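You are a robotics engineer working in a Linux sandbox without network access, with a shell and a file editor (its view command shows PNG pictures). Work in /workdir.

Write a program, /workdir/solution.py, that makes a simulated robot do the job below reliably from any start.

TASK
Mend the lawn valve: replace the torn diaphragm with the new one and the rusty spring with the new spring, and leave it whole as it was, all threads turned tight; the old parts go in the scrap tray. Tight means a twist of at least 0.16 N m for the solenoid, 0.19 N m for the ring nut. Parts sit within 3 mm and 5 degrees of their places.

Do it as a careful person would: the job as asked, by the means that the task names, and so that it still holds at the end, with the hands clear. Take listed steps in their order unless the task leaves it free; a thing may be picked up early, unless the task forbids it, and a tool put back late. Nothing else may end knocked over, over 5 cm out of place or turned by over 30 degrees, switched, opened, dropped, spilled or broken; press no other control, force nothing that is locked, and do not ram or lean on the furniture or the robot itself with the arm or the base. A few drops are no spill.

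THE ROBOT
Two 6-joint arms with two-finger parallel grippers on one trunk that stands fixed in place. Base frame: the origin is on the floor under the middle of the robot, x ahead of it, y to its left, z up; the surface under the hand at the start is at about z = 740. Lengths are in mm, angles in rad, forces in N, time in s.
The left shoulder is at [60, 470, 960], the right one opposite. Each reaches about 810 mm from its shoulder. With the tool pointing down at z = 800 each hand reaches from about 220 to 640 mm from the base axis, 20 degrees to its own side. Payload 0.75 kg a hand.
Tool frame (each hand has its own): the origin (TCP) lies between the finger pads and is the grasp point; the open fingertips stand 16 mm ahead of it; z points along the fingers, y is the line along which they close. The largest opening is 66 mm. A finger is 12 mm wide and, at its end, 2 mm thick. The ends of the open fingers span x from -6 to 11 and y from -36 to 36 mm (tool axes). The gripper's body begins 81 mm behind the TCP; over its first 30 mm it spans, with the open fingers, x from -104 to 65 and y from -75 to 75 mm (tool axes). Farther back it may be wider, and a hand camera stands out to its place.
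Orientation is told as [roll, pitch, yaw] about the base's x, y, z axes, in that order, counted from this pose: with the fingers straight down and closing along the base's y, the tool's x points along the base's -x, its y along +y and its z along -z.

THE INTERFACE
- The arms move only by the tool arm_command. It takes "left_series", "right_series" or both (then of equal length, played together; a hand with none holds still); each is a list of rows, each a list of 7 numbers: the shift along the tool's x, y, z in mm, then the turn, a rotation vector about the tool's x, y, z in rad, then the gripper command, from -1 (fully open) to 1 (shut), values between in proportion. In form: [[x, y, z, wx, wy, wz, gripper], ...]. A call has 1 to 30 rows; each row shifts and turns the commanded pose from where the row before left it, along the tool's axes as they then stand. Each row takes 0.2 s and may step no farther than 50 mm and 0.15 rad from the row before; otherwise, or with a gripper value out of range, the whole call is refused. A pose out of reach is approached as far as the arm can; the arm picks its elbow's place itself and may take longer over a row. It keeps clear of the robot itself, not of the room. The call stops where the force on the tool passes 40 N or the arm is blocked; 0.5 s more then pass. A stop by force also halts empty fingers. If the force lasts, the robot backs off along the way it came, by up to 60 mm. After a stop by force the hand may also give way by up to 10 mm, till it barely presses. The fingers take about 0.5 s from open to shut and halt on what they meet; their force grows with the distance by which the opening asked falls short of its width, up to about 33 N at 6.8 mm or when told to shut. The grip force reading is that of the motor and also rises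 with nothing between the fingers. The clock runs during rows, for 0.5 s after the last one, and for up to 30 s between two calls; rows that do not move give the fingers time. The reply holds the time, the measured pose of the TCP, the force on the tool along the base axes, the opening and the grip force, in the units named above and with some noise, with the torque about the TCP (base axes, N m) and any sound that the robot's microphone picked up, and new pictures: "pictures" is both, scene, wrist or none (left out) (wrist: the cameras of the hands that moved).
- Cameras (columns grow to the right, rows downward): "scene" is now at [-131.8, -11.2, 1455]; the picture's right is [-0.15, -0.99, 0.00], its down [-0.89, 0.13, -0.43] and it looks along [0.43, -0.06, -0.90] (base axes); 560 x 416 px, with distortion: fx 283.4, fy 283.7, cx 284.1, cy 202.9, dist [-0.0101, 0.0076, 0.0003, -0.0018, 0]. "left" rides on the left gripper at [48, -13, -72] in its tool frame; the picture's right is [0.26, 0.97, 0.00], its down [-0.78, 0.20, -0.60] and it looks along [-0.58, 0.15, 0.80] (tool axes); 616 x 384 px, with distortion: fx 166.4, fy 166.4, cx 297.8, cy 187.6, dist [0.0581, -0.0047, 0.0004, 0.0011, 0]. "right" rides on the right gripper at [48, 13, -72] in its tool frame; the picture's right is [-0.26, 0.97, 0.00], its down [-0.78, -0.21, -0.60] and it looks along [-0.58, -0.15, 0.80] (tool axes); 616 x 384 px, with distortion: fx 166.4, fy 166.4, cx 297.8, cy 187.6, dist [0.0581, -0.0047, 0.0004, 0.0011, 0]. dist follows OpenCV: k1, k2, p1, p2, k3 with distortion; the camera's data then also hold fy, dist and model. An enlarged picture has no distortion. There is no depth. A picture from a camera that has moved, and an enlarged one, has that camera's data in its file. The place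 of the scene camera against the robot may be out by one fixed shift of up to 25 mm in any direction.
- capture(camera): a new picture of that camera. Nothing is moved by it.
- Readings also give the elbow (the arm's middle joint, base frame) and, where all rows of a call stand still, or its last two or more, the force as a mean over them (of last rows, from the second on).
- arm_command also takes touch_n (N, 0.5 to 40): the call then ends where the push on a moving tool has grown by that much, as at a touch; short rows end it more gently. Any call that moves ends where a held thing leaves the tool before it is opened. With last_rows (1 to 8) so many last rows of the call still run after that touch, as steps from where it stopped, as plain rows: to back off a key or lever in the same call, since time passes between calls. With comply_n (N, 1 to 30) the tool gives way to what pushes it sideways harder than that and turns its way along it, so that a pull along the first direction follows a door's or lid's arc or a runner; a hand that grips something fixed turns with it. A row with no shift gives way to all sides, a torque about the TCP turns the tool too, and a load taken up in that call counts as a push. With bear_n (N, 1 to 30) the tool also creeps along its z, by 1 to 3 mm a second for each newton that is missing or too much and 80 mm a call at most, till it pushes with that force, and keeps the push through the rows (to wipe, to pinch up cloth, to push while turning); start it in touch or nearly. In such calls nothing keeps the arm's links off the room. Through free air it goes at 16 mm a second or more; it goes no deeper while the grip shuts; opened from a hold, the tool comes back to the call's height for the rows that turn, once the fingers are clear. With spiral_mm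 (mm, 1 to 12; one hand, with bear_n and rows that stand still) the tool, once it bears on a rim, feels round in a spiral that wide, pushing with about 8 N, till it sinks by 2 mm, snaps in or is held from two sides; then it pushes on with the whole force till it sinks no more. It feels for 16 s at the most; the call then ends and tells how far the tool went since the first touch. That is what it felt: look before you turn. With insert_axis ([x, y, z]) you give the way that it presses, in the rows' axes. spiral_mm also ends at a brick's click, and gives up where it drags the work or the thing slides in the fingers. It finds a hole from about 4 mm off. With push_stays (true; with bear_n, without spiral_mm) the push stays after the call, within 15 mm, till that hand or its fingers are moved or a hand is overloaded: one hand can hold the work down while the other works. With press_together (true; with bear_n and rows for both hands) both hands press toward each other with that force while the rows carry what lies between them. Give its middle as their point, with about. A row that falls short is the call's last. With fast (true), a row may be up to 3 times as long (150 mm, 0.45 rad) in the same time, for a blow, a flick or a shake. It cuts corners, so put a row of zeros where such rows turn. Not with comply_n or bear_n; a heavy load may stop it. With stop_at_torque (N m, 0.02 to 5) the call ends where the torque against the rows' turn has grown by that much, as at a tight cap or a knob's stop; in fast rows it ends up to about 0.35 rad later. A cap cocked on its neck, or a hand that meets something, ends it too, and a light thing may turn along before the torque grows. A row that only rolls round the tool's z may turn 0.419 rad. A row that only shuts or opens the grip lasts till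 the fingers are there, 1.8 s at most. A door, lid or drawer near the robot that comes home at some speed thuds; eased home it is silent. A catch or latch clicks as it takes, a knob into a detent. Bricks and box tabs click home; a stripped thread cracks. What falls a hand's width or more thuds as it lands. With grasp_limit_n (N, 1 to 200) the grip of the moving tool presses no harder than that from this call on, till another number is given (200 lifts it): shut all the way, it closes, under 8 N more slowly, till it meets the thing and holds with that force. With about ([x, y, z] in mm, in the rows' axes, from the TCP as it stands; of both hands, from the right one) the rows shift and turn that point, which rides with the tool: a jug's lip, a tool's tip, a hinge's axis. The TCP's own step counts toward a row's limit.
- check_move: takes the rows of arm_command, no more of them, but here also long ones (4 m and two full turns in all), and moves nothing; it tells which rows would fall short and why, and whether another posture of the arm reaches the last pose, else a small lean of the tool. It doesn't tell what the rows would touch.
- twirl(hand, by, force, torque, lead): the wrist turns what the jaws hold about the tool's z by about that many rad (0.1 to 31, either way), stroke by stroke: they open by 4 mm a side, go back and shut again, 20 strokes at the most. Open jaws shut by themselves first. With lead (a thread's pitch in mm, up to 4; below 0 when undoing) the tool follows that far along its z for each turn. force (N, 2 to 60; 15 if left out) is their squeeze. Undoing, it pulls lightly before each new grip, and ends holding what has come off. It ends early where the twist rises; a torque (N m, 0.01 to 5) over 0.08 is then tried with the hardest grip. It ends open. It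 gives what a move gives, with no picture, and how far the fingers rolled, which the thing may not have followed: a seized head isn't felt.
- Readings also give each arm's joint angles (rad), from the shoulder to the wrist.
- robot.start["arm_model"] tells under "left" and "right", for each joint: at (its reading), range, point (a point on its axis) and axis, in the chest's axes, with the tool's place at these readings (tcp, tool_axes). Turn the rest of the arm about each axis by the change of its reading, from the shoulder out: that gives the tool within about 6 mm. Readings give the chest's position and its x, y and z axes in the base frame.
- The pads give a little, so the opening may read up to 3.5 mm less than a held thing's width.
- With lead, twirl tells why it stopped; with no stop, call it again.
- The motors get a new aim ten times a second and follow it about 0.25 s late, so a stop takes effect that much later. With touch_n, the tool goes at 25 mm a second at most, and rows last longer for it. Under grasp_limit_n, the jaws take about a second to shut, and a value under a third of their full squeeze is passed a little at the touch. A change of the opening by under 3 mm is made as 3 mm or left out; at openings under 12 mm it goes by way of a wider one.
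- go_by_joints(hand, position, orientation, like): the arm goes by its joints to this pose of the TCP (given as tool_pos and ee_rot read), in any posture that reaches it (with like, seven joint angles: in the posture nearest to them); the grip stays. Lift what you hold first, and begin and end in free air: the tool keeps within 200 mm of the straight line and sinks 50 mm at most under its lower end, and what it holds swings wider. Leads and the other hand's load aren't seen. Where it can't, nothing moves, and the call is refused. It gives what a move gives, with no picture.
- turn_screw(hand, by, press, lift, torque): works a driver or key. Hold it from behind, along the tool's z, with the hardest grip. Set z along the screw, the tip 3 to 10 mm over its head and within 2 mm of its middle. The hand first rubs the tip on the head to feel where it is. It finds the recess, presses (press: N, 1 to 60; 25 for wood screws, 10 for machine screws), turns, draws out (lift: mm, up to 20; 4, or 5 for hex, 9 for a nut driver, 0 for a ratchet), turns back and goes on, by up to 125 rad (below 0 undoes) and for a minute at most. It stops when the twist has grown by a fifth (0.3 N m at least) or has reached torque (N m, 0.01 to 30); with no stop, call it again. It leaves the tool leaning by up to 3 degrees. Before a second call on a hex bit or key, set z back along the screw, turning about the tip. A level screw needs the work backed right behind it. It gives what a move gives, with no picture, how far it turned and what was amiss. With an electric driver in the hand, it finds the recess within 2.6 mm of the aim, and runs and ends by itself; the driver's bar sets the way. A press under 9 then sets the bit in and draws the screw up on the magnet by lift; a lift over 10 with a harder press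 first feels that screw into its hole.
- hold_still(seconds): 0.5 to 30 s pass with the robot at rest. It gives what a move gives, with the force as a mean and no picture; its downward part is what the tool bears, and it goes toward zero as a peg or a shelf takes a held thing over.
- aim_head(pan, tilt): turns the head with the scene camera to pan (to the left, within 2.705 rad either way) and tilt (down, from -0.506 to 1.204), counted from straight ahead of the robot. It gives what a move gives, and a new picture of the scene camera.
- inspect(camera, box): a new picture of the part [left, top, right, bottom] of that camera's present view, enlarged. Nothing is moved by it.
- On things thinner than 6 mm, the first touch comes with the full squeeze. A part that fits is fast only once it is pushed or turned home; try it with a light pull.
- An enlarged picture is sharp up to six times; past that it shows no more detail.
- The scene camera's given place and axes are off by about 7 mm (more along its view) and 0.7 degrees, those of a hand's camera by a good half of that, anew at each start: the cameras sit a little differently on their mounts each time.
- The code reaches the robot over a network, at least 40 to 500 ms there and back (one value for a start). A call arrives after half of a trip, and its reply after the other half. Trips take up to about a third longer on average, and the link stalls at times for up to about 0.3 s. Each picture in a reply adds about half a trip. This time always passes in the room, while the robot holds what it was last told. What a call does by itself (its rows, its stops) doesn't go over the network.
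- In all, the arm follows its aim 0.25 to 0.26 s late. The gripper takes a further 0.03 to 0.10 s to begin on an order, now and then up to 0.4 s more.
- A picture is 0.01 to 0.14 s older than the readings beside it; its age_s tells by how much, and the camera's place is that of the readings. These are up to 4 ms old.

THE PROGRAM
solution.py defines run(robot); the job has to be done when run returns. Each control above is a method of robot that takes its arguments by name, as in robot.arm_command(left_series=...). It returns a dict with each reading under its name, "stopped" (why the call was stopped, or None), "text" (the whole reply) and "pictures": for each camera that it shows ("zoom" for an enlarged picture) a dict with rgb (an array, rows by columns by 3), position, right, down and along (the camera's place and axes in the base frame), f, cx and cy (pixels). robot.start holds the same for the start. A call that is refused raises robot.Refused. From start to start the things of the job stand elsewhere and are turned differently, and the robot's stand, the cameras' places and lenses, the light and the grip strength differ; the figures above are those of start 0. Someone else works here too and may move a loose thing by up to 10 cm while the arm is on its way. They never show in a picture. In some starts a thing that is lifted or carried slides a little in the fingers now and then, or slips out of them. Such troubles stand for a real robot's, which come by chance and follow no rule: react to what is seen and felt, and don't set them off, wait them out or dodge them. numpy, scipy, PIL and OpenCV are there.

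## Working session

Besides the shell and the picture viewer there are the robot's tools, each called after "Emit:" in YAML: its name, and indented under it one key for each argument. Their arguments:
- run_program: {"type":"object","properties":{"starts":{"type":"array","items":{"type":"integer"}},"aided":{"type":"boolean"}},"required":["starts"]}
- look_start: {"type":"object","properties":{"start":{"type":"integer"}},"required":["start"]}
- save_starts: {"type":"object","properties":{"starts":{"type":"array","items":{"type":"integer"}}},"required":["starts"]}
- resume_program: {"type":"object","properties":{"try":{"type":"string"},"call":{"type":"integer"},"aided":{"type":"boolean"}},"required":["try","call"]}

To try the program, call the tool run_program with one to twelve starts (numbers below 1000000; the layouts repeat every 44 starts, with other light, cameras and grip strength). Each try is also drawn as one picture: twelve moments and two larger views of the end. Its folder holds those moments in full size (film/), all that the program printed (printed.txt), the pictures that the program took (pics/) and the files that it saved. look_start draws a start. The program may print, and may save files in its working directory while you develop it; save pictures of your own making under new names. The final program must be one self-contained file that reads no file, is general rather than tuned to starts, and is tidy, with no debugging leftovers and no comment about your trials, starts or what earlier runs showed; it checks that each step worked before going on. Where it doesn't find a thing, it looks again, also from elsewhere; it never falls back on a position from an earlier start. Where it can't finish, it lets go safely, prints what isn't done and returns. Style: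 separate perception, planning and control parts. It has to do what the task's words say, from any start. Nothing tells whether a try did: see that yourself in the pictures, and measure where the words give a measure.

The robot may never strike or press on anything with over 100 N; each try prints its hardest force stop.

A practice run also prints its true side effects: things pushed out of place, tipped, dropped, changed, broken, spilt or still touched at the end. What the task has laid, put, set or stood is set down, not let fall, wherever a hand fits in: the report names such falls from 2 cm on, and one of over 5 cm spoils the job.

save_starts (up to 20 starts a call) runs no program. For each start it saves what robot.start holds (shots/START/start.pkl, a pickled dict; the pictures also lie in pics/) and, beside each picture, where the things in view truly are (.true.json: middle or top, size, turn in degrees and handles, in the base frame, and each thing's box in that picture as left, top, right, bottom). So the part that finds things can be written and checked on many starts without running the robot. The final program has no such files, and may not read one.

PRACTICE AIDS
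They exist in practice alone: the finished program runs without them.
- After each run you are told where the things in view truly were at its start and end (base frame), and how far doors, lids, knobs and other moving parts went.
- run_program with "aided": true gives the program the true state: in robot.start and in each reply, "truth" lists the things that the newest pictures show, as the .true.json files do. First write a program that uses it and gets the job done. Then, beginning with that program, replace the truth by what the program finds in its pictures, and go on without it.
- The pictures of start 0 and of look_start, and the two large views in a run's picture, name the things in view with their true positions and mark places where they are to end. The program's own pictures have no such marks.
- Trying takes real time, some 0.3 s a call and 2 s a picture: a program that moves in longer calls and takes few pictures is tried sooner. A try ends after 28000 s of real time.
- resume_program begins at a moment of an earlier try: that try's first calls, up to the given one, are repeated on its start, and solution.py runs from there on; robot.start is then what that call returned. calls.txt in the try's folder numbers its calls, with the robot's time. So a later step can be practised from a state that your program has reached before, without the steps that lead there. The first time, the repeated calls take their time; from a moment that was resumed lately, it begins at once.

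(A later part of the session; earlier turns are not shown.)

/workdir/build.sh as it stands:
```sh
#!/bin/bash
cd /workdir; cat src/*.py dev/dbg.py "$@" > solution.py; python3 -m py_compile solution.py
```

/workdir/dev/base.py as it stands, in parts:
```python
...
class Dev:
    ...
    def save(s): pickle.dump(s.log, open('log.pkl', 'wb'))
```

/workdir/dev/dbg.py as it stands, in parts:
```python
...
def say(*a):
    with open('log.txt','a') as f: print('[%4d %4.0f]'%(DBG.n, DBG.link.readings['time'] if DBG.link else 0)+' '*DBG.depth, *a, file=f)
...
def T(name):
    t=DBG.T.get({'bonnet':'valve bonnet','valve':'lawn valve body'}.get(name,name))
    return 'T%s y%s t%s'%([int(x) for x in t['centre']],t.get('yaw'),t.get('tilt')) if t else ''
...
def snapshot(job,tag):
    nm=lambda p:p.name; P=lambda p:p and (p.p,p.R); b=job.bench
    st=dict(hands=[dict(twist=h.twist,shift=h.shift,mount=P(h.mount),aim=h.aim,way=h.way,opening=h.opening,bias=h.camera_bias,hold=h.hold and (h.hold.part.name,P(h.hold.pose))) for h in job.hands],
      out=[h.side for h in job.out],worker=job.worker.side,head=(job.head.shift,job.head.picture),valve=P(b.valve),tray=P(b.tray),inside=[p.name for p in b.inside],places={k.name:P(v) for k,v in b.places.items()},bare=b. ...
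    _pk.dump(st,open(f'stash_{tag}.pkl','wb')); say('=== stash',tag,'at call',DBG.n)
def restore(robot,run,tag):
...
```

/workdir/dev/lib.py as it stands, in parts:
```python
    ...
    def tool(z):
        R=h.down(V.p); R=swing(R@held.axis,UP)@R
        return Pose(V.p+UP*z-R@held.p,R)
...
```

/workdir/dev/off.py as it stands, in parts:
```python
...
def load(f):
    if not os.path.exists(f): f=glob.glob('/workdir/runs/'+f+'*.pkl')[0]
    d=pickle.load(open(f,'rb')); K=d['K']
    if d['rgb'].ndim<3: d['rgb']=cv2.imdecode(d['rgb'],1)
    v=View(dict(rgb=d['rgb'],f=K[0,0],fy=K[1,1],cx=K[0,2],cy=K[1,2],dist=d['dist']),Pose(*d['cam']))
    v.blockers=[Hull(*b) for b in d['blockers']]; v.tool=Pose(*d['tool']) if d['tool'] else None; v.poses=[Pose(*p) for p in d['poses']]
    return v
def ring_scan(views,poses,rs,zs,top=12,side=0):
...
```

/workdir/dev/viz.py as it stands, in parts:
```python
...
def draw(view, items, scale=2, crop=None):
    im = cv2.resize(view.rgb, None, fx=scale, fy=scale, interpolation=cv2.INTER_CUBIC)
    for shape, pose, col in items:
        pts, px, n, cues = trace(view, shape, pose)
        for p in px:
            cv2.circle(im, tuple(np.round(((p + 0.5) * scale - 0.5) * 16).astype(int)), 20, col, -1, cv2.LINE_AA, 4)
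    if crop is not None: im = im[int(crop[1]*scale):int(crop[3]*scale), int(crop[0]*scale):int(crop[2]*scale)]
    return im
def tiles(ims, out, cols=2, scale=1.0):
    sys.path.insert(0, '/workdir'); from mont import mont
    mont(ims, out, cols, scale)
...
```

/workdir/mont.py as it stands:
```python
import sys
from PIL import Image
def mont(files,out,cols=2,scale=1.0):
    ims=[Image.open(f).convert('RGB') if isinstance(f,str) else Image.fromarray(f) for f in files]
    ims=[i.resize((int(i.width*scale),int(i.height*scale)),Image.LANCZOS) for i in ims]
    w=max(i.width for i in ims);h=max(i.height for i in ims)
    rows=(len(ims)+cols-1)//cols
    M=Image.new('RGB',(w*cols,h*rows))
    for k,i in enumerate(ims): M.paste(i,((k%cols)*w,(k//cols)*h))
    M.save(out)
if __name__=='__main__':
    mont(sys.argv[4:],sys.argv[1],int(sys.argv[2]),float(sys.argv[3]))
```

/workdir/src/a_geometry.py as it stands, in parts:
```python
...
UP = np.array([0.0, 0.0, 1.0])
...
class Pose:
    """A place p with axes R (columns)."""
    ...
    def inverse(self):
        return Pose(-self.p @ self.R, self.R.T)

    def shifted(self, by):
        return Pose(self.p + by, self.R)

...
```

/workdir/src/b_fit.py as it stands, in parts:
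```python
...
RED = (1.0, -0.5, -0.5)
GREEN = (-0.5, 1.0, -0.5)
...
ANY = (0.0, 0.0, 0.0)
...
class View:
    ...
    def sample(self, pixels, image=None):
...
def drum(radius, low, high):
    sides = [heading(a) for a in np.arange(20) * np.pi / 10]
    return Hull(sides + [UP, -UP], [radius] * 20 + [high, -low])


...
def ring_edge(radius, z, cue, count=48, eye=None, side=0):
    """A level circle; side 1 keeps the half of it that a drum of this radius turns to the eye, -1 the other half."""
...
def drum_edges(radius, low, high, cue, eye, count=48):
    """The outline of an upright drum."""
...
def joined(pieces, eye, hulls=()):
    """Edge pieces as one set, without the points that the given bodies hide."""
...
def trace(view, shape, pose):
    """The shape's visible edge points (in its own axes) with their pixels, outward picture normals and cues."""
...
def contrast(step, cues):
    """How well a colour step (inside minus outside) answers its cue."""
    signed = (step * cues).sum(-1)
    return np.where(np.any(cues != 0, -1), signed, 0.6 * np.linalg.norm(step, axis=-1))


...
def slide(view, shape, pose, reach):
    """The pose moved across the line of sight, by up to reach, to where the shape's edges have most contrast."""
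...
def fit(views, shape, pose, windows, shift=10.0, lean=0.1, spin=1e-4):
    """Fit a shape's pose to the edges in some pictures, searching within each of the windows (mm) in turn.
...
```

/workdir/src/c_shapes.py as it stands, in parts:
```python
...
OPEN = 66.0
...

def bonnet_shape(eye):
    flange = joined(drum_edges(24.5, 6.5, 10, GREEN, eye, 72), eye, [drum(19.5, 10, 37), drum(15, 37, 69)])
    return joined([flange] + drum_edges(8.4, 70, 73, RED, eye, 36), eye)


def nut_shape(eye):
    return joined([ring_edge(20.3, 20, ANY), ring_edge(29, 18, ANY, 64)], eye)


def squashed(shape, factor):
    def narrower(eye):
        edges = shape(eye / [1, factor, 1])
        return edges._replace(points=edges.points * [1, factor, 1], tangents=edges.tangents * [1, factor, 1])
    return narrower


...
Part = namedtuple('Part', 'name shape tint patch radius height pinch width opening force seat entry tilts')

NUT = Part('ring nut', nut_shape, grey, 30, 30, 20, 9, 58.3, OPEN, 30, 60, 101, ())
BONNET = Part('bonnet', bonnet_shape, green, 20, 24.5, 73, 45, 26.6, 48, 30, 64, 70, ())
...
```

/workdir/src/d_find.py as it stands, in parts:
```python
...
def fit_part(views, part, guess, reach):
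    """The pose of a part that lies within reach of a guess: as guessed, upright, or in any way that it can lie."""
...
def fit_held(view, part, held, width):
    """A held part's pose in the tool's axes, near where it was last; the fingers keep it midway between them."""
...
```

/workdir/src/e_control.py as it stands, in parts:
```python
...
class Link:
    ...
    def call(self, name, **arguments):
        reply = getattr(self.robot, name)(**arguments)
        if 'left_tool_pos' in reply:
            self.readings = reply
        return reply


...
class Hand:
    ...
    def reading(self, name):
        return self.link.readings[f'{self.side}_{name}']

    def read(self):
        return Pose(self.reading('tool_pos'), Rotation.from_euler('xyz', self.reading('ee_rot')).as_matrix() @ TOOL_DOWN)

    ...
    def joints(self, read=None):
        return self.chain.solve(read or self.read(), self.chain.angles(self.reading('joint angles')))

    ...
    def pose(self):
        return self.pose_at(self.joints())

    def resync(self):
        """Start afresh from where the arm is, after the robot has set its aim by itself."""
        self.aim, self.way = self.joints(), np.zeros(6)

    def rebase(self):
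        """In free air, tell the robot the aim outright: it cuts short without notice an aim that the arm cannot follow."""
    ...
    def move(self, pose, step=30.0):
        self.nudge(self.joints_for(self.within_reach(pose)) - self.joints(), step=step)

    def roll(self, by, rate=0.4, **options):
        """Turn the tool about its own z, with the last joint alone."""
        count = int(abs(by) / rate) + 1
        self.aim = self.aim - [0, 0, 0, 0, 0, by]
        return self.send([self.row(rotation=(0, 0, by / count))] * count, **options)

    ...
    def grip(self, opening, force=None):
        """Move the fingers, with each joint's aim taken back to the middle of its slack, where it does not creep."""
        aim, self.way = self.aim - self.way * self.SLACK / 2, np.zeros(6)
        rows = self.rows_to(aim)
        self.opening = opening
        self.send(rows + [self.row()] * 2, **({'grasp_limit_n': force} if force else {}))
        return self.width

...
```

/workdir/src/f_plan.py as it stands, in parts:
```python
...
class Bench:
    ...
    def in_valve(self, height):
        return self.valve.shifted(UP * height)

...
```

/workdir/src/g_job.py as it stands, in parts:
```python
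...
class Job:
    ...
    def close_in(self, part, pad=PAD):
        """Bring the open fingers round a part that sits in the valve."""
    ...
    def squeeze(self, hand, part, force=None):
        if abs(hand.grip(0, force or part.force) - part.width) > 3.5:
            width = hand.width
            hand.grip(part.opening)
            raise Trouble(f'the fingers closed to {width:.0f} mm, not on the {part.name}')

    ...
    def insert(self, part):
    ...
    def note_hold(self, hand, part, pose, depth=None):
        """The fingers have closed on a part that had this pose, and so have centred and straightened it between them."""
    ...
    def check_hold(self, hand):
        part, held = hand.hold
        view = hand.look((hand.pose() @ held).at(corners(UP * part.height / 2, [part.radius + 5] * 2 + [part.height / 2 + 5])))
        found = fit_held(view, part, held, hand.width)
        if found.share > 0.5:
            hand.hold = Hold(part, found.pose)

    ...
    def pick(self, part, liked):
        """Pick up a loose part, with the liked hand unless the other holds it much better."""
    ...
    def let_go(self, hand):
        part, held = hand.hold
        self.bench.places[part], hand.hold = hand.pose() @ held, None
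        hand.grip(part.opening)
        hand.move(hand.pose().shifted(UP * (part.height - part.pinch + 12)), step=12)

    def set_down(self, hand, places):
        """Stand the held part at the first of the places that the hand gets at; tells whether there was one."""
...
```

```bash
cd /workdir && cut -c1-250 runs/026_start0/log.txt
```

```text
[  44  191] start [303.9  -6.4 831.4] w 58.3 F [ 2.4 -3.8  1.6] M [0.01, 0.09, 0.01] q6 -2.75 nut T[305, -13, 818] y164.0 t0 valve T[305, -13, 775] y-59.0 t0
[  46  194] 8 [305.1  -6.8 832.5] w 58.3 F [-0.8  3.2 -0.1] M [-0.17, -0.13, -0.09] q6 0.38 nut T[305, -12, 820] y-16.0 t0 valve T[305, -13, 775] y-59.0 t0
[  48  196] 9 [305.2  -6.7 832.7] w 58.3 F [ 2.6 -3.2  0.8] M [-0.01, 0.02, -0.03] q6 0.79 nut T[305, -12, 820] y7.0 t1 valve T[305, -13, 775] y-59.0 t0
[  50  198] 10 [305.2  -6.4 832.6] w 58.3 F [-0.9  1.9 -0.8] M [-0.15, -0.06, -0.07] q6 1.17 nut T[305, -12, 820] y29.0 t1 valve T[305, -13, 775] y-59.0 t0
[  52  199] 11 [304.9  -6.3 832.8] w 58.3 F [-0.4  1.5  1. ] M [-0.14, -0.08, -0.03] q6 1.56 nut T[305, -12, 820] y51.0 t1 valve T[305, -13, 775] y-59.0 t0
[  54  201] 12 [305.2  -6.3 832.7] w 58.3 F [ 3.8 -6.3  4.2] M [0.16, 0.05, -0.04] q6 1.96 nut T[306, -13, 819] y74.0 t0 valve T[305, -13, 775] y-59.0 t0
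[  56  203] 13 [304.7  -5.8 832.6] w 58.3 F [-0.4  2.8  0.4] M [-0.09, -0.11, -0.07] q6 2.35 nut T[305, -12, 819] y97.0 t0 valve T[305, -13, 775] y-59.0 t0
[  58  205] 14 [304.4  -5.8 832.5] w 58.3 F [-2.8  4.1  1.4] M [-0.16, -0.04, -0.09] q6 2.74 nut T[305, -12, 819] y119.0 t0 valve T[305, -13, 775] y-59.0 t0
[  60  207] up 3 [304.4  -5.6 832.5] w 58.3 F [-0.6  4.3 -2.2] M [-0.21, -0.08, -0.07] q6 2.75 nut T[305, -12, 820] y119.0 t0 valve T[305, -13, 775] y-59.0 t0
[  62  208] up 6 [304.3  -5.7 833.4] w 58.3 F [ 0.   1.8 -2.1] M [-0.19, -0.07, -0.08] q6 2.75 nut T[305, -12, 820] y119.0 t0 valve T[305, -13, 775] y-59.0 t0
[  64  210] up 9 [304.1  -5.  834.6] w 58.3 F [-0.2  0.4 -1.6] M [-0.12, -0.02, -0.02] q6 2.75 nut T[304, -11, 822] y119.0 t1 valve T[305, -13, 775] y-59.0 t0
[  66  212] up 12 [303.8  -4.3 835.1] w 58.3 F [ 0.5 -2.4 -2.7] M [-0.19, -0.04, -0.05] q6 2.75 nut T[304, -11, 822] y119.0 t1 valve T[305, -13, 775] y-59.0 t0
[  68  214] up 15 [303.9  -4.3 836.2] w 58.3 F [ 2.7 -3.6 -3.6] M [-0.2, -0.07, -0.04] q6 2.75 nut T[304, -11, 824] y119.0 t1 valve T[305, -13, 775] y-59.0 t0
[  70  216] up 18 [303.9  -4.3 838. ] w 58.3 F [ 2.4 -4.3 -4. ] M [-0.18, -0.04, -0.09] q6 2.75 nut T[304, -11, 825] y119.0 t1 valve T[305, -13, 775] y-59.0 t0
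[  72  218] up 21 [303.6  -3.9 840.4] w 58.3 F [ 2.4 -3.9 -3.7] M [-0.22, -0.03, -0.05] q6 2.75 nut T[304, -10, 828] y119.0 t1 valve T[305, -13, 775] y-59.0 t0
```

```bash
cd /workdir
cat > dev/e13.py <<'E'
def peek(job,tag,save=None):
    h=job.worker; r=job.link.call('capture',camera=h.side); p=h.pose()
    say(tag,p.p,'w',h.width,'F',np.array(h.reading('contact_force')),'M',h.reading('moment'),'q6 %.2f'%h.joints()[5],'nut',T('ring nut'),'bon',T('bonnet'),'valve',T('valve'))
    if save: _Im.fromarray(r['pictures'][h.side]['rgb']).save(save+'.png')
def run(robot):
    job=restore(robot,'022_start0',3); h=job.worker; h.resync(); h.opening=0
    h.roll(-5.5); peek(job,'turned'); h.grip(OPEN); peek(job,'open'); job.rise(h); h.rebase(); peek(job,'up','up')
    job.bench.inside.remove(NUT)
    job.close_in(BONNET); job.squeeze(h,BONNET); peek(job,'gripped','gripped')
    job.note_hold(h,BONNET,job.bench.in_valve(BONNET.seat)); here=h.pose()
    for rise in (5,10,15,20,30,45):
        h.move(here.shifted(UP*rise),step=12); peek(job,'up %d'%rise)
    job.rise(h); peek(job,'high','high'); job.check_hold(h); snapshot(job,'a')
    job.bench.inside.remove(BONNET)
    job.set_down(h,[np.array([430,60,job.level])]); peek(job,'set','set'); snapshot(job,'b')
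    job.pick(BONNET,h); peek(job,'picked','picked')
    job.insert(BONNET); peek(job,'inserted','inserted'); job.let_go(h); peek(job,'let go','letgo'); snapshot(job,'c')
E
./build.sh dev/e13.py
```

```text
(no output)
```

Emit:
resume_program:
  try: "022_start0"
  call: 122
  aided: true

```text
start 0: the program crashed; ended at 579 s after 252 calls; force stops 0; side effects: none; picture: runs/027_start0/film.png
truly, at the start (base frame, mm): lawn valve body middle [305.0, -13.0, 775.0], turned -59.0 degrees; new diaphragm middle [427.0, 162.0, 750.0], turned 12.0 degrees; new spring middle [284.0, 215.0, 760.0], turned -118.0 degrees; valve bonnet middle [305.0, -13.0, 823.0], turned -59.0 degrees; solenoid middle [305.0, -13.0, 856.0], turned -59.0 degrees; ring nut middle [305.0, -13.0, 810.0], turned -59.0 degrees; scrap top [379.0, -317.0, 744.0], turned -100.0 degrees; scrap tray middle [379.0, -317.0, 754.0], turned -100.0 degrees; diffuser middle [210.0, -200.0, 752.0], turned -79.0 degrees; valve spares board middle [304.0, 281.0, 744.0], turned -77.0 degrees; leaflet middle [667.0, -93.0, 873.0], turned -90.0 degrees; diffuser middle [410.0, -520.0, 752.0], turned -4.0 degrees
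truly, at the end (base frame, mm): lawn valve body middle [305.0, -13.0, 775.0], turned -59.0 degrees; new diaphragm middle [427.0, 162.0, 750.0], turned 12.0 degrees; new spring middle [284.0, 215.0, 760.0], turned -118.0 degrees; valve bonnet middle [420.0, 56.0, 759.0], turned 43.0 degrees; solenoid middle [420.0, 56.0, 792.0], turned 43.0 degrees; ring nut middle [420.0, 56.0, 750.0], turned -139.0 degrees; torn diaphragm middle [305.0, -13.0, 810.0], turned -59.0 degrees; rusty spring middle [305.0, -13.0, 816.0], turned -59.0 degrees; scrap top [379.0, -317.0, 744.0], turned -100.0 degrees; diffuser middle [410.0, -520.0, 752.0], turned -4.0 degrees; carbon mini cartridge middle [530.0, -560.0, 783.0], turned 10.0 degrees; scrap tray middle [379.0, -317.0, 754.0], turned -100.0 degrees; valve spares board middle [304.0, 281.0, 744.0], turned -77.0 degrees; diffuser middle [210.0, -200.0, 752.0], turned -79.0 degrees
Traceback (most recent call last):
  File "solution.py", line 1723, in run
    job.pick(BONNET,h); peek(job,'picked','picked')
    ~~~~~~~~^^^^^^^^^^
  File "solution.py", line 1665, in g
    try: r=f(self,*a,**k)
           ~^^^^^^^^^^^^^
  File "solution.py", line 1484, in pick
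    self.find(part)
    ~~~~~~~~~^^^^^^
  File "solution.py", line 1665, in g
    try: r=f(self,*a,**k)
           ~^^^^^^^^^^^^^
  File "solution.py", line 1189, in find
    raise Trouble(f'the {part.name} is nowhere to be seen')
<run_path>.Trouble: the bonnet is nowhere to be seen
```

```bash
cd /workdir; cut -c1-250 runs/027_start0/log.txt | head -48; ls runs/027_start0 | head -40
```

```text
[  45  194] turned [304.1  -6.1 832.5] w 58.3 F [ 2.5 -2.3  0.1] M [0.06, -0.06, -0.08] q6 2.74 nut T[305, -13, 819] y119.0 t0 bon T[305, -13, 823] y-59.0 t0 valve T[305, -13, 775] y-59.0 t0
[  47  197] open [304.1  -5.9 832.4] w 66.0 F [ 1.5 -3.5  0.9] M [-0.03, 0.0, -0.07] q6 2.75 nut T[305, -13, 819] y119.0 t0 bon T[305, -13, 823] y-59.0 t0 valve T[305, -13, 775] y-59.0 t0
[  50  200] up [303.4  -4.2 919.7] w 66.0 F [ 0.2 -0.5  2.4] M [-0.06, -0.09, 0.04] q6 2.76 nut T[305, -13, 819] y119.0 t0 bon T[305, -13, 823] y-59.0 t0 valve T[305, -13, 775] y-59.0 t0
[  53  212] plate [304.9  -6.8 743. ] d [0.1 0.6] yaw 120.4 share 0.98 93 T[305, -13, 775] y-59.0 t0
[  55  214] plate [304.6  -6.9 743. ] d [-0.3 -0.1] yaw 120.5 share 0.97 91 T[305, -13, 775] y-59.0 t0
[  63  226] gripped left [302.3  -8.4 862. ] tilt [ 0.1 -0. ] w 26.6 33.5 F [ 2.5 -6.1  0.7] M [0.06, 0.0, 0.08] lag [  1 -20  -7   1   2   5] q6 -1.47
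[  64  226] gripped [302.3  -8.4 862. ] w 26.6 F [ 2.5 -6.1  0.7] M [0.06, 0.0, 0.08] q6 -1.47 nut T[305, -13, 819] y119.0 t0 bon T[305, -13, 823] y-59.0 t0 valve T[305, -13, 775] y-59.0 t0
[  66  228] up 5 [302.2  -8.  862.6] w 26.6 F [ 1.3 -1.8 -6.4] M [-0.32, -0.1, -0.02] q6 -1.47 nut T[305, -13, 819] y119.0 t0 bon T[305, -12, 824] y-59.0 t0 valve T[305, -13, 775] y-59.0 t0
[  68  230] up 10 [302.2  -7.4 871.1] w 26.6 F [ 1.2 -2.8 -4.6] M [-0.19, -0.02, 0.08] q6 -1.47 nut T[305, -12, 821] y118.0 t5 bon T[304, -11, 832] y-59.0 t1 valve T[305, -13, 775] y-59.0 t0
[  70  232] up 15 [302.3  -7.6 877.6] w 26.6 F [ 2.8 -6.6 -3.9] M [-0.04, -0.02, -0.03] q6 -1.47 nut T[305, -12, 826] y117.0 t0 bon T[305, -11, 839] y-59.0 t0 valve T[305, -13, 775] y-59.0 t0
[  72  234] up 20 [302.   -7.2 881. ] w 26.6 F [ 1.5 -2.9 -4.1] M [0.0, 0.05, 0.02] q6 -1.47 nut T[305, -12, 829] y117.0 t0 bon T[305, -11, 842] y-59.0 t0 valve T[305, -13, 775] y-59.0 t0
[  74  236] up 30 [302.6  -7.9 890.9] w 26.6 F [ 2.  -2.1 -4.9] M [-0.01, 0.0, -0.09] q6 -1.47 nut T[306, -13, 839] y117.0 t0 bon T[305, -12, 852] y-59.0 t0 valve T[305, -13, 775] y-59.0 t0
[  76  238] up 45 [302.   -6.7 904.5] w 26.6 F [ 0.3 -0.8 -5.1] M [-0.03, -0.11, -0.05] q6 -1.47 nut T[305, -11, 853] y117.0 t0 bon T[304, -11, 866] y-59.0 t0 valve T[305, -13, 775] y-59.0 t0
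[  78  240] high [301.5  -5.8 931.3] w 26.6 F [ 1.  -0.4 -3.3] M [-0.03, -0.06, 0.0] q6 -1.47 nut T[304, -10, 880] y117.0 t1 bon T[304, -9, 893] y-59.0 t1 valve T[305, -13, 775] y-59.0 t0
[  79  240] fit_held bonnet pinch [-4.3  2.1 14. ] d [-7.   2.1  3.9] lean 8.3 was 0.1 share 0.63 108 w 26.6 T[304, -9, 894] y-59.0 t1
[  79  240] === stash a at call 79
[  79  240] > set_down left 
[  92  261]  lowered short 11.8 in 8 calls, off [-0.1 -1.9]
[  92  261]   left [427.4  58.9 800.3] tilt [3.9 7.8] w 26.6 32.8 F [0.3 0.3 5.5] M [0.07, 0.03, -0.03] lag [ -3 -20   7  -1 -10   2] q6 0.06
[  95  264] set [426.5  59.7 838.3] w 47.7 F [ 3.4 -5.1 -3.8] M [0.02, -0.03, -0.08] q6 0.07 nut T[420, 56, 750] y-139.0 t0 bon T[420, 56, 759] y43.0 t0 valve T[305, -13, 775] y-59.0 t0
[  95  264] === stash b at call 95
[  95  264] > pick bonnet left
[  96  264]  grasp left (array([431.3,  56.7, 796.8]), 'tilt', array([0., 0.]), 'roll 0.1') cost 0.01 1 checks
[ 101  273]  fit_part bonnet 2 [414.7  61.  780.9] d [-15.2   2.9   3.6] tilt [-1.   6.3] share 0.43 232 T[420, 56, 759] y43.0 t0
[ 101  273]  > find bonnet
[ 106  278]   fit_part bonnet 1 [418.4  61.1 780.2] d [ 2.4 -2.9  0.7] tilt [-0.  0.] share 0.39 124 T[420, 56, 759] y43.0 t0
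[ 109  282]   fit_part bonnet 1 [417.2  63.6 781.9] d [-2.8  7.6  2.4] tilt [5.8 2.7] share 0.57 129 T[420, 56, 759] y43.0 t0
[ 110  282]   fit_part bonnet 1 [657.4 766.4 783.3] d [-16.6   8.4   3.8] tilt [0.1 0.3] share 0.18 123 T[420, 56, 759] y43.0 t0
[ 113  287]   fit_part bonnet 1 [417.4  58.2 781. ] d [-4.6 -5.8  1.5] tilt [-4.8  3.5] share 0.59 126 T[420, 56, 759] y43.0 t0
[ 117  296]   fit_part bonnet 1 [419.4  60.7 776.2] d [-0.6 -1.3 -3.3] tilt [-0.   0.4] share 0.41 122 T[420, 56, 759] y43.0 t0
[ 118  296]   fit_part bonnet 1 [611.3  57.7 785.1] d [ 7.3 -4.3  5.6] tilt [0.1 0.2] share 0.20 122 T[420, 56, 759] y43.0 t0
[ 120  296]   fit_part bonnet 1 [380.9 729.8 778.4] d [-7.1 19.8 -1.1] tilt [-2.5 -9. ] share 0.10 122 T[420, 56, 759] y43.0 t0
[ 121  296]   fit_part bonnet 1 [402.  693.5 785. ] d [ 12.  -12.5   5.5] tilt [-0.1 -0.1] share 0.08 123 T[420, 56, 759] y43.0 t0
[ 126  305]   fit_part bonnet 1 [430.2  60.5 772. ] d [ 0.2  0.5 -7.5] tilt [0.2 0.3] share 0.40 122 T[420, 56, 759] y43.0 t0
[ 127  305]   fit_part bonnet 1 [350.3 624.2 775.6] d [  0.3 -11.8  -3.8] tilt [ 8.1 -0.3] share 0.08 90 T[420, 56, 759] y43.0 t0
[ 130  309]   fit_part bonnet 1 [384.  567.8 774.5] d [10.  -2.2 -5. ] tilt [-6.4 -2.3] share 0.22 85 T[420, 56, 759] y43.0 t0
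[ 133  314]   fit_part bonnet 1 [425.3  64.8 778.9] d [-2.7  2.8 -0.6] tilt [0.2 0.2] share 0.31 121 T[420, 56, 759] y43.0 t0
[ 137  322]   fit_part bonnet 1 [431.4  64.9 784.6] d [ 9.4 -1.1  5.1] tilt [-14.9   5.9] share 0.53 64 T[420, 56, 759] y43.0 t0
[ 140  326]   fit_part bonnet 1 [422.3  62.1 776.2] d [ 0.3  0.1 -3.3] tilt [-0.2  0.3] share 0.41 120 T[420, 56, 759] y43.0 t0
[ 141  326]   fit_part bonnet 1 [601.4  75.3 785. ] d [-4.6 11.3  5.6] tilt [-0. -0.] share 0.31 42 T[420, 56, 759] y43.0 t0
[ 142  326]   fit_part bonnet 1 [584.6 756.2 775.3] d [-3.4 -1.8 -4.2] tilt [0. 0.] share 0.19 122 T[420, 56, 759] y43.0 t0
[ 148  339]   fit_part bonnet 1 [419.7  62.9 778.3] d [-0.3  0.9 -1.2] tilt [0.1 0.4] share 0.33 121 T[420, 56, 759] y43.0 t0
[ 149  339]   fit_part bonnet 1 [489.1 579.4 785.4] d [ 7.1 -8.6  5.9] tilt [-12.7   3.5] share 0.27 73 T[420, 56, 759] y43.0 t0
[ 150  339]   fit_part bonnet 1 [543.6 654.3 765. ] d [-14.4   8.3 -14.5] tilt [0. 0.] share 0.24 74 T[420, 56, 759] y43.0 t0
[ 158  356]   fit_part bonnet 1 [406.2 728.7 781.2] d [ 12.2 -13.3   1.7] tilt [ 2.8 11. ] share 0.17 121 T[420, 56, 759] y43.0 t0
[ 161  360]   fit_part bonnet 1 [471.  729.6 773.7] d [ 5.  -0.4 -5.7] tilt [-3.1 -5.5] share 0.15 121 T[420, 56, 759] y43.0 t0
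[ 162  360]   fit_part bonnet 1 [509.5 753.1 791.5] d [-22.5  -4.9  12. ] tilt [-0.  0.] share 0.15 121 T[420, 56, 759] y43.0 t0
[ 169  374]   fit_part bonnet 1 [432.8  61.  771.6] d [-3.2 -5.  -7.9] tilt [-0.4  0.1] share 0.40 122 T[420, 56, 759] y43.0 t0
calls.txt
film
film.png
gripped.png
high.png
log.txt
pics
printed.txt
set.png
solution.py
stash_a.pkl
stash_b.pkl
up.png
z_0079_held_bonnet0.jpg
z_0079_held_bonnet0.pkl
z_0101_bonnet0.jpg
z_0101_bonnet0.pkl
z_0101_bonnet1.jpg
z_0101_bonnet1.pkl
z_0106_bonnet0.jpg
z_0106_bonnet0.pkl
z_0109_bonnet0.jpg
z_0109_bonnet0.pkl
z_0110_bonnet0.jpg
z_0110_bonnet0.pkl
z_0113_bonnet0.jpg
z_0113_bonnet0.pkl
z_0117_bonnet0.jpg
z_0117_bonnet0.pkl
z_0118_bonnet0.jpg
z_0118_bonnet0.pkl
z_0120_bonnet0.jpg
z_0120_bonnet0.pkl
z_0121_bonnet0.jpg
z_0121_bonnet0.pkl
z_0126_bonnet0.jpg
z_0126_bonnet0.pkl
z_0127_bonnet0.jpg
z_0127_bonnet0.pkl
z_0130_bonnet0.jpg
```

```bash
cd /workdir; python3 mont.py view/a.png 3 0.8 runs/027_start0/{gripped,high,set}.png runs/027_start0/z_0079_held_bonnet0.jpg runs/027_start0/z_0101_bonnet{0,1}.jpg; ls runs/02[23]_start0/*bonnet*.jpg runs/01[5-7]_start0/*onnet*.jpg 2>/dev/null
```

```text
runs/022_start0/z_0247_held_bonnet0.jpg
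```

View /workdir/view/a.png

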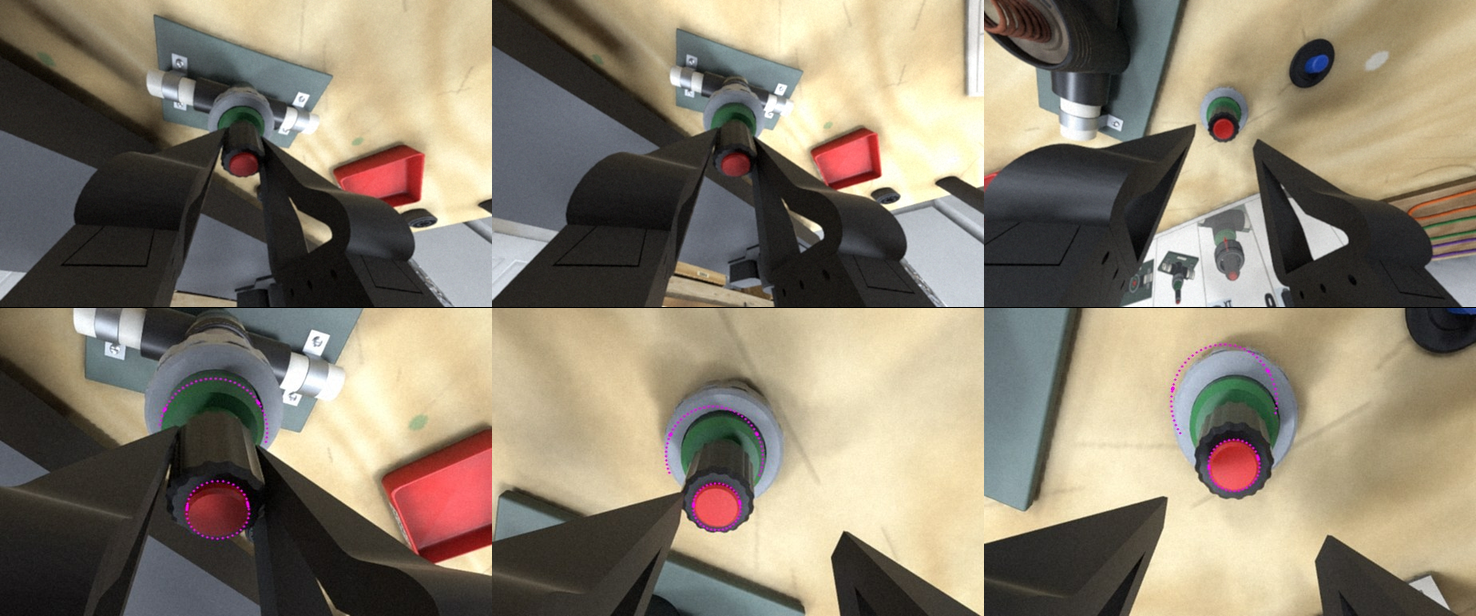

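```bash
cd /workdir && cat dev/viz.py; cat > dev/an15.py <<'E'
exec(open('/workdir/dev/off.py').read())
vs=[load('027_start0/z_0101_bonnet%d'%k) for k in (0,1)]
cap=lambda eye: joined(drum_edges(8.4,70,73,RED,eye,36),eye)
P=Pose([420,62,743]); P=slide(vs[0],cap,P,12); f=fit(vs,cap,P,(4,2,1),10,1e-4); print(f.pose.p,f.share)
print(ring_scan(vs,[f.pose]*2,np.arange(10,33,.25),np.arange(0,75,.5),24,1))
v=load('022_start0/z_0247_held_bonnet0'); print(ring_scan([v],v.poses,np.arange(10,33,.25),np.arange(0,75,.5),14,1))
v2=load('027_start0/z_0079_held_bonnet0')
ims=[cv2.resize(x.rgb[:,130:480],None,fx=1.4,fy=1.4,interpolation=cv2.INTER_CUBIC) for x in (vs[0],v,v2)]
cv2.imwrite('view/a.png',np.hstack(ims)[:,:,::-1])
E
python3 dev/an15.py
```

```text
from PIL import Image
import pickle, sys, os
np.set_printoptions(precision=2, suppress=True, linewidth=170)
def draw(view, items, scale=2, crop=None):
    im = cv2.resize(view.rgb, None, fx=scale, fy=scale, interpolation=cv2.INTER_CUBIC)
    for shape, pose, col in items:
        pts, px, n, cues = trace(view, shape, pose)
        for p in px:
            cv2.circle(im, tuple(np.round(((p + 0.5) * scale - 0.5) * 16).astype(int)), 20, col, -1, cv2.LINE_AA, 4)
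    if crop is not None: im = im[int(crop[1]*scale):int(crop[3]*scale), int(crop[0]*scale):int(crop[2]*scale)]
    return im
def tiles(ims, out, cols=2, scale=1.0):
    sys.path.insert(0, '/workdir'); from mont import mont
    mont(ims, out, cols, scale)
def rot_of(rpy): return Rotation.from_euler('xyz', rpy).as_matrix() @ TOOL_DOWN
[418.55  61.66 743.83] 0.8854166666666666
[(19.5, 12.0, 0.85), (19.75, 14.0, 0.85), (21.0, 29.5, 0.75), (21.25, 31.0, 0.73), (29.25, 28.5, 0.59), (29.0, 27.0, 0.59), (27.25, 1.0, 0.58), (28.75, 12.0, 0.57), (28.5, 9.5, 0.57), (29.0, 13.5, 0.57), (27.5, 3.5, 0.57), (13.25, 68.5, 0.56), (13.75, 74.5, 0.56), (13.0, 66.5, 0.55), (10.0, 74.5, 0.51), (11.5, 69.0, 0.48), (12.5, 32.0, 0.47), (13.25, 35.5, 0.47), (13.5, 38.5, 0.46), (13.75, 42.5, 0.46), (30.25, 41.5, 0.44), (23.5, 47.5, 0.4), (30.5, 46.0, 0.4), (30.75, 48.0, 0.4)]
[(24.75, 11.0, 0.67), (24.0, 4.0, 0.6), (24.5, 6.5, 0.6), (32.5, 42.0, 0.55), (27.0, 20.5, 0.55), (13.75, 39.5, 0.52), (28.5, 26.0, 0.5), (30.5, 34.5, 0.49), (30.25, 28.5, 0.49), (29.5, 30.5, 0.49), (26.0, 2.0, 0.49), (27.75, 4.0, 0.49), (28.5, 12.0, 0.48), (32.0, 28.5, 0.48)]
```

View /workdir/view/a.png

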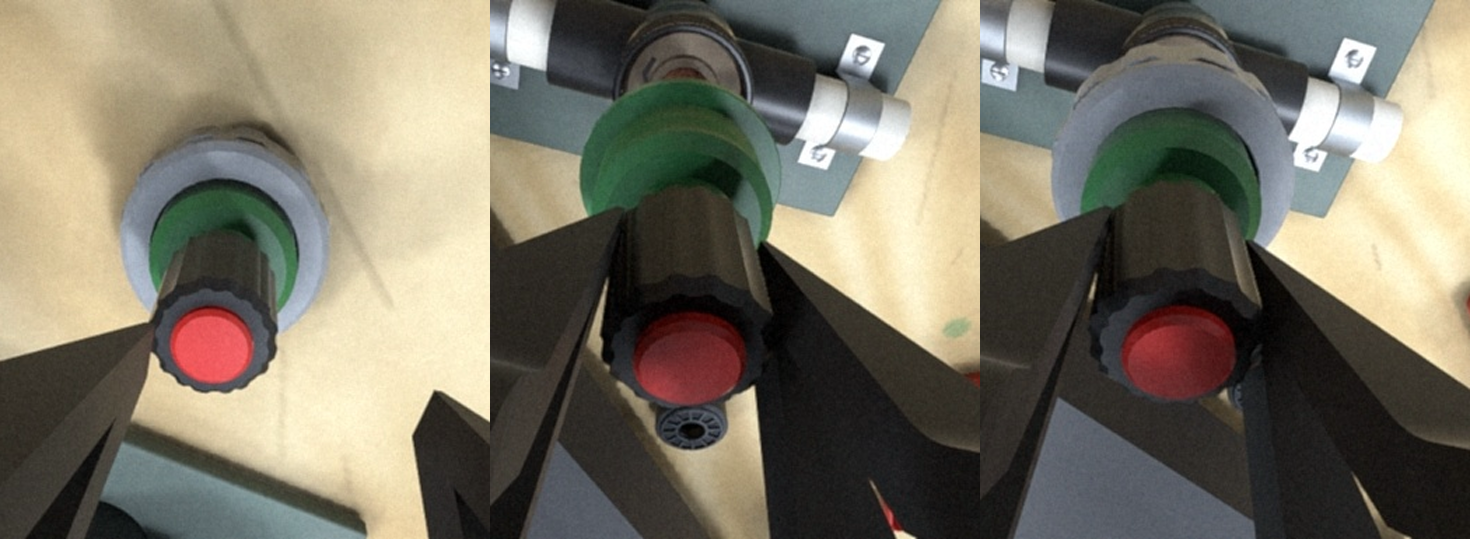

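```bash
cd /workdir && cat > dev/an15.py <<'E'
exec(open('/workdir/dev/off.py').read())
from scipy.ndimage import maximum_filter
def scan(views,poses,rs,zs,cue,top=6,side=1,hulls=()):
    S=np.zeros((len(rs),len(zs)))
    for v,P in zip(views,poses):
        for i,r in enumerate(rs):
            for j,z in enumerate(zs):
                pts,px,n,c=trace(v,lambda eye: joined([ring_edge(r,z,cue,72,eye,side)],eye,hulls),P)
                if len(px)<8: continue
                S[i,j]+=np.mean(contrast(v.sample(px-1.0*n)-v.sample(px+1.0*n),c))/len(views)
    pk=np.argwhere((S==maximum_filter(S,7))); pk=sorted(pk,key=lambda k:-S[tuple(k)])[:top]
    return [(round(float(rs[i]),2),round(float(zs[j]),2),round(float(S[i,j]),1)) for i,j in pk]
vs=[load('027_start0/z_0101_bonnet%d'%k) for k in (0,1)]
cap=lambda eye: joined(drum_edges(8.4,70,73,RED,eye,36),eye)
P=Pose([420,62,743]); P=slide(vs[0],cap,P,12); f=fit(vs,cap,P,(4,2,1),10,1e-4); P=f.pose
v=load('022_start0/z_0247_held_bonnet0'); v2=load('027_start0/z_0079_held_bonnet0')
H=v.tool.inverse()@v.poses[0]; P2=fit([v2],cap,v2.tool@H,(3,1.5,1),(2,2,1),1e-3).pose
NG=tuple(-x for x in GREEN)
for name,V,PP in (('bench',vs,[P]*2),('alone',[v],v.poses),('held',[v2],[P2])):
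    print(name,'base',scan(V,PP,np.arange(11,16,.25),np.arange(26,44,.5),NG,3))
    print(name,'green',scan(V,PP,np.arange(17,23,.25),np.arange(10,34,.5),GREEN,4,0,[drum(14,38,70)]))
    print(name,'any',scan(V,PP,np.arange(15,22,.25),np.arange(18,38,.5),ANY,4,1))
    print(name,'nut',scan(V,PP,np.arange(26,32,.25),np.arange(8,26,.5),ANY,4,1))
E
python3 dev/an15.py
```

```text
bench base [(13.5, 39.5, 6.9), (15.75, 26.0, 3.6)]
bench green [(19.75, 25.5, 15.1)]
bench any [(20.75, 18.0, 33.0), (21.0, 27.5, 26.2), (16.75, 33.0, 7.5), (16.5, 30.0, 7.5)]
bench nut [(29.0, 25.5, 14.3), (28.75, 11.5, 12.8), (28.5, 9.0, 12.8), (26.25, 11.5, 7.0)]
alone base [(13.5, 39.5, 5.0), (11.0, 33.0, 4.1), (15.75, 37.5, 1.3)]
alone green [(19.5, 27.0, 3.3), (20.75, 22.5, 2.6), (21.0, 32.5, 1.8), (22.75, 27.5, 1.5)]
alone any [(19.75, 27.5, 10.1), (16.75, 30.5, 10.0), (21.75, 34.0, 6.6), (18.5, 37.5, 6.5)]
alone nut [(26.75, 19.5, 13.3), (26.0, 16.5, 13.1), (28.75, 24.5, 13.0), (31.25, 20.0, 12.4)]
held base [(13.75, 39.5, 5.6), (11.0, 32.0, 4.6), (15.75, 26.5, 1.6)]
held green [(20.0, 26.0, 7.8)]
held any [(21.25, 19.0, 23.1), (17.0, 30.5, 12.2), (20.75, 30.0, 10.1), (19.5, 37.5, 8.2)]
held nut [(30.75, 8.0, 18.2), (31.5, 19.5, 15.3), (31.75, 25.5, 10.7), (28.75, 8.5, 10.3)]
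```

```bash
cd /workdir && python3 - <<'E'
p='src/c_shapes.py'; s=open(p).read()
a=s.index('def bonnet_shape'); b=s.index('def squashed')
s=s[:a]+'''def bonnet_shape(eye):
    """What shows of the bonnet and its solenoid while the ring nut rides on it."""
    dome = joined([ring_edge(19.75, 26, GREEN, 72)], eye, [drum(14.5, 38, 69)])
    neck = ring_edge(13.5, 39.5, -np.array(GREEN), 48, eye, 1)
    return joined([dome, neck] + drum_edges(8.4, 70, 73, RED, eye, 36), eye)


'''+s[b:]
s=s.replace("NUT = Part('ring nut', nut_shape,","NUT = Part('ring nut', None,")
open(p,'w').write(s)
E
cat > dev/an15.py <<'E'
exec(open('/workdir/dev/off.py').read())
vs=[load('027_start0/z_0101_bonnet%d'%k) for k in (0,1)]
f=fit_part(vs,BONNET,Pose([426,58,743]),16); print(f.pose.p,f.pose.axis,f.share,f.count)
ims=[draw(v,[(bonnet_shape,f.pose,(255,0,255))],2,(130,0,480,384)) for v in vs]
v=load('022_start0/z_0247_held_bonnet0'); v2=load('027_start0/z_0079_held_bonnet0'); H=v.tool.inverse()@v.poses[0]
for x in (v,v2):
    g=fit_held(x,BONNET,H,26.6); print(g.pose.p,H.p,g.pose.axis,H.axis,g.share,g.count)
    ims.append(draw(x,[(bonnet_shape,x.tool@g.pose,(255,0,255))],2,(130,0,480,384)))
tiles(ims,'view/a.png',4,0.55)
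for n in (106,109,113,117,126,133,140,148):
    x=load('027_start0/z_%04d_bonnet0'%n); f=fit_part([x],BONNET,Pose([424,58,743]),16); print(n,f.pose.p,f.pose.axis,round(f.share,2),f.count)
E
python3 dev/an15.py
```

```text
[418.95  61.97 743.72] [-0.01 -0.    1.  ] 0.9035087719298246 228
[ 1.27 -0.24 58.7 ] [ 0.61 -0.21 58.1 ] [-0.03  0.01 -1.  ] [-0.01  0.01 -1.  ] 0.7058823529411765 102
[ 2.48 -0.13 57.76] [ 0.61 -0.21 58.1 ] [-0.02  0.01 -1.  ] [-0.01  0.01 -1.  ] 0.8653846153846154 104
106 [418.37  61.67 743.68] [ 0.   -0.01  1.  ] 0.99 115
109 [418.98  60.08 744.36] [-0.  0.  1.] 1.0 117
113 [419.96  61.36 743.87] [-0.01 -0.    1.  ] 0.97 117
117 [418.86  60.48 740.4 ] [0. 0. 1.] 0.8 123
126 [425.24  66.85 740.81] [-0.01  0.    1.  ] 0.67 123
133 [425.08  66.81 744.26] [-0.01  0.    1.  ] 0.66 123
140 [420.55  61.71 742.62] [-0.  0.  1.] 0.91 122
148 [419.64  63.7  743.48] [0.   0.01 1.  ] 0.8 122
```

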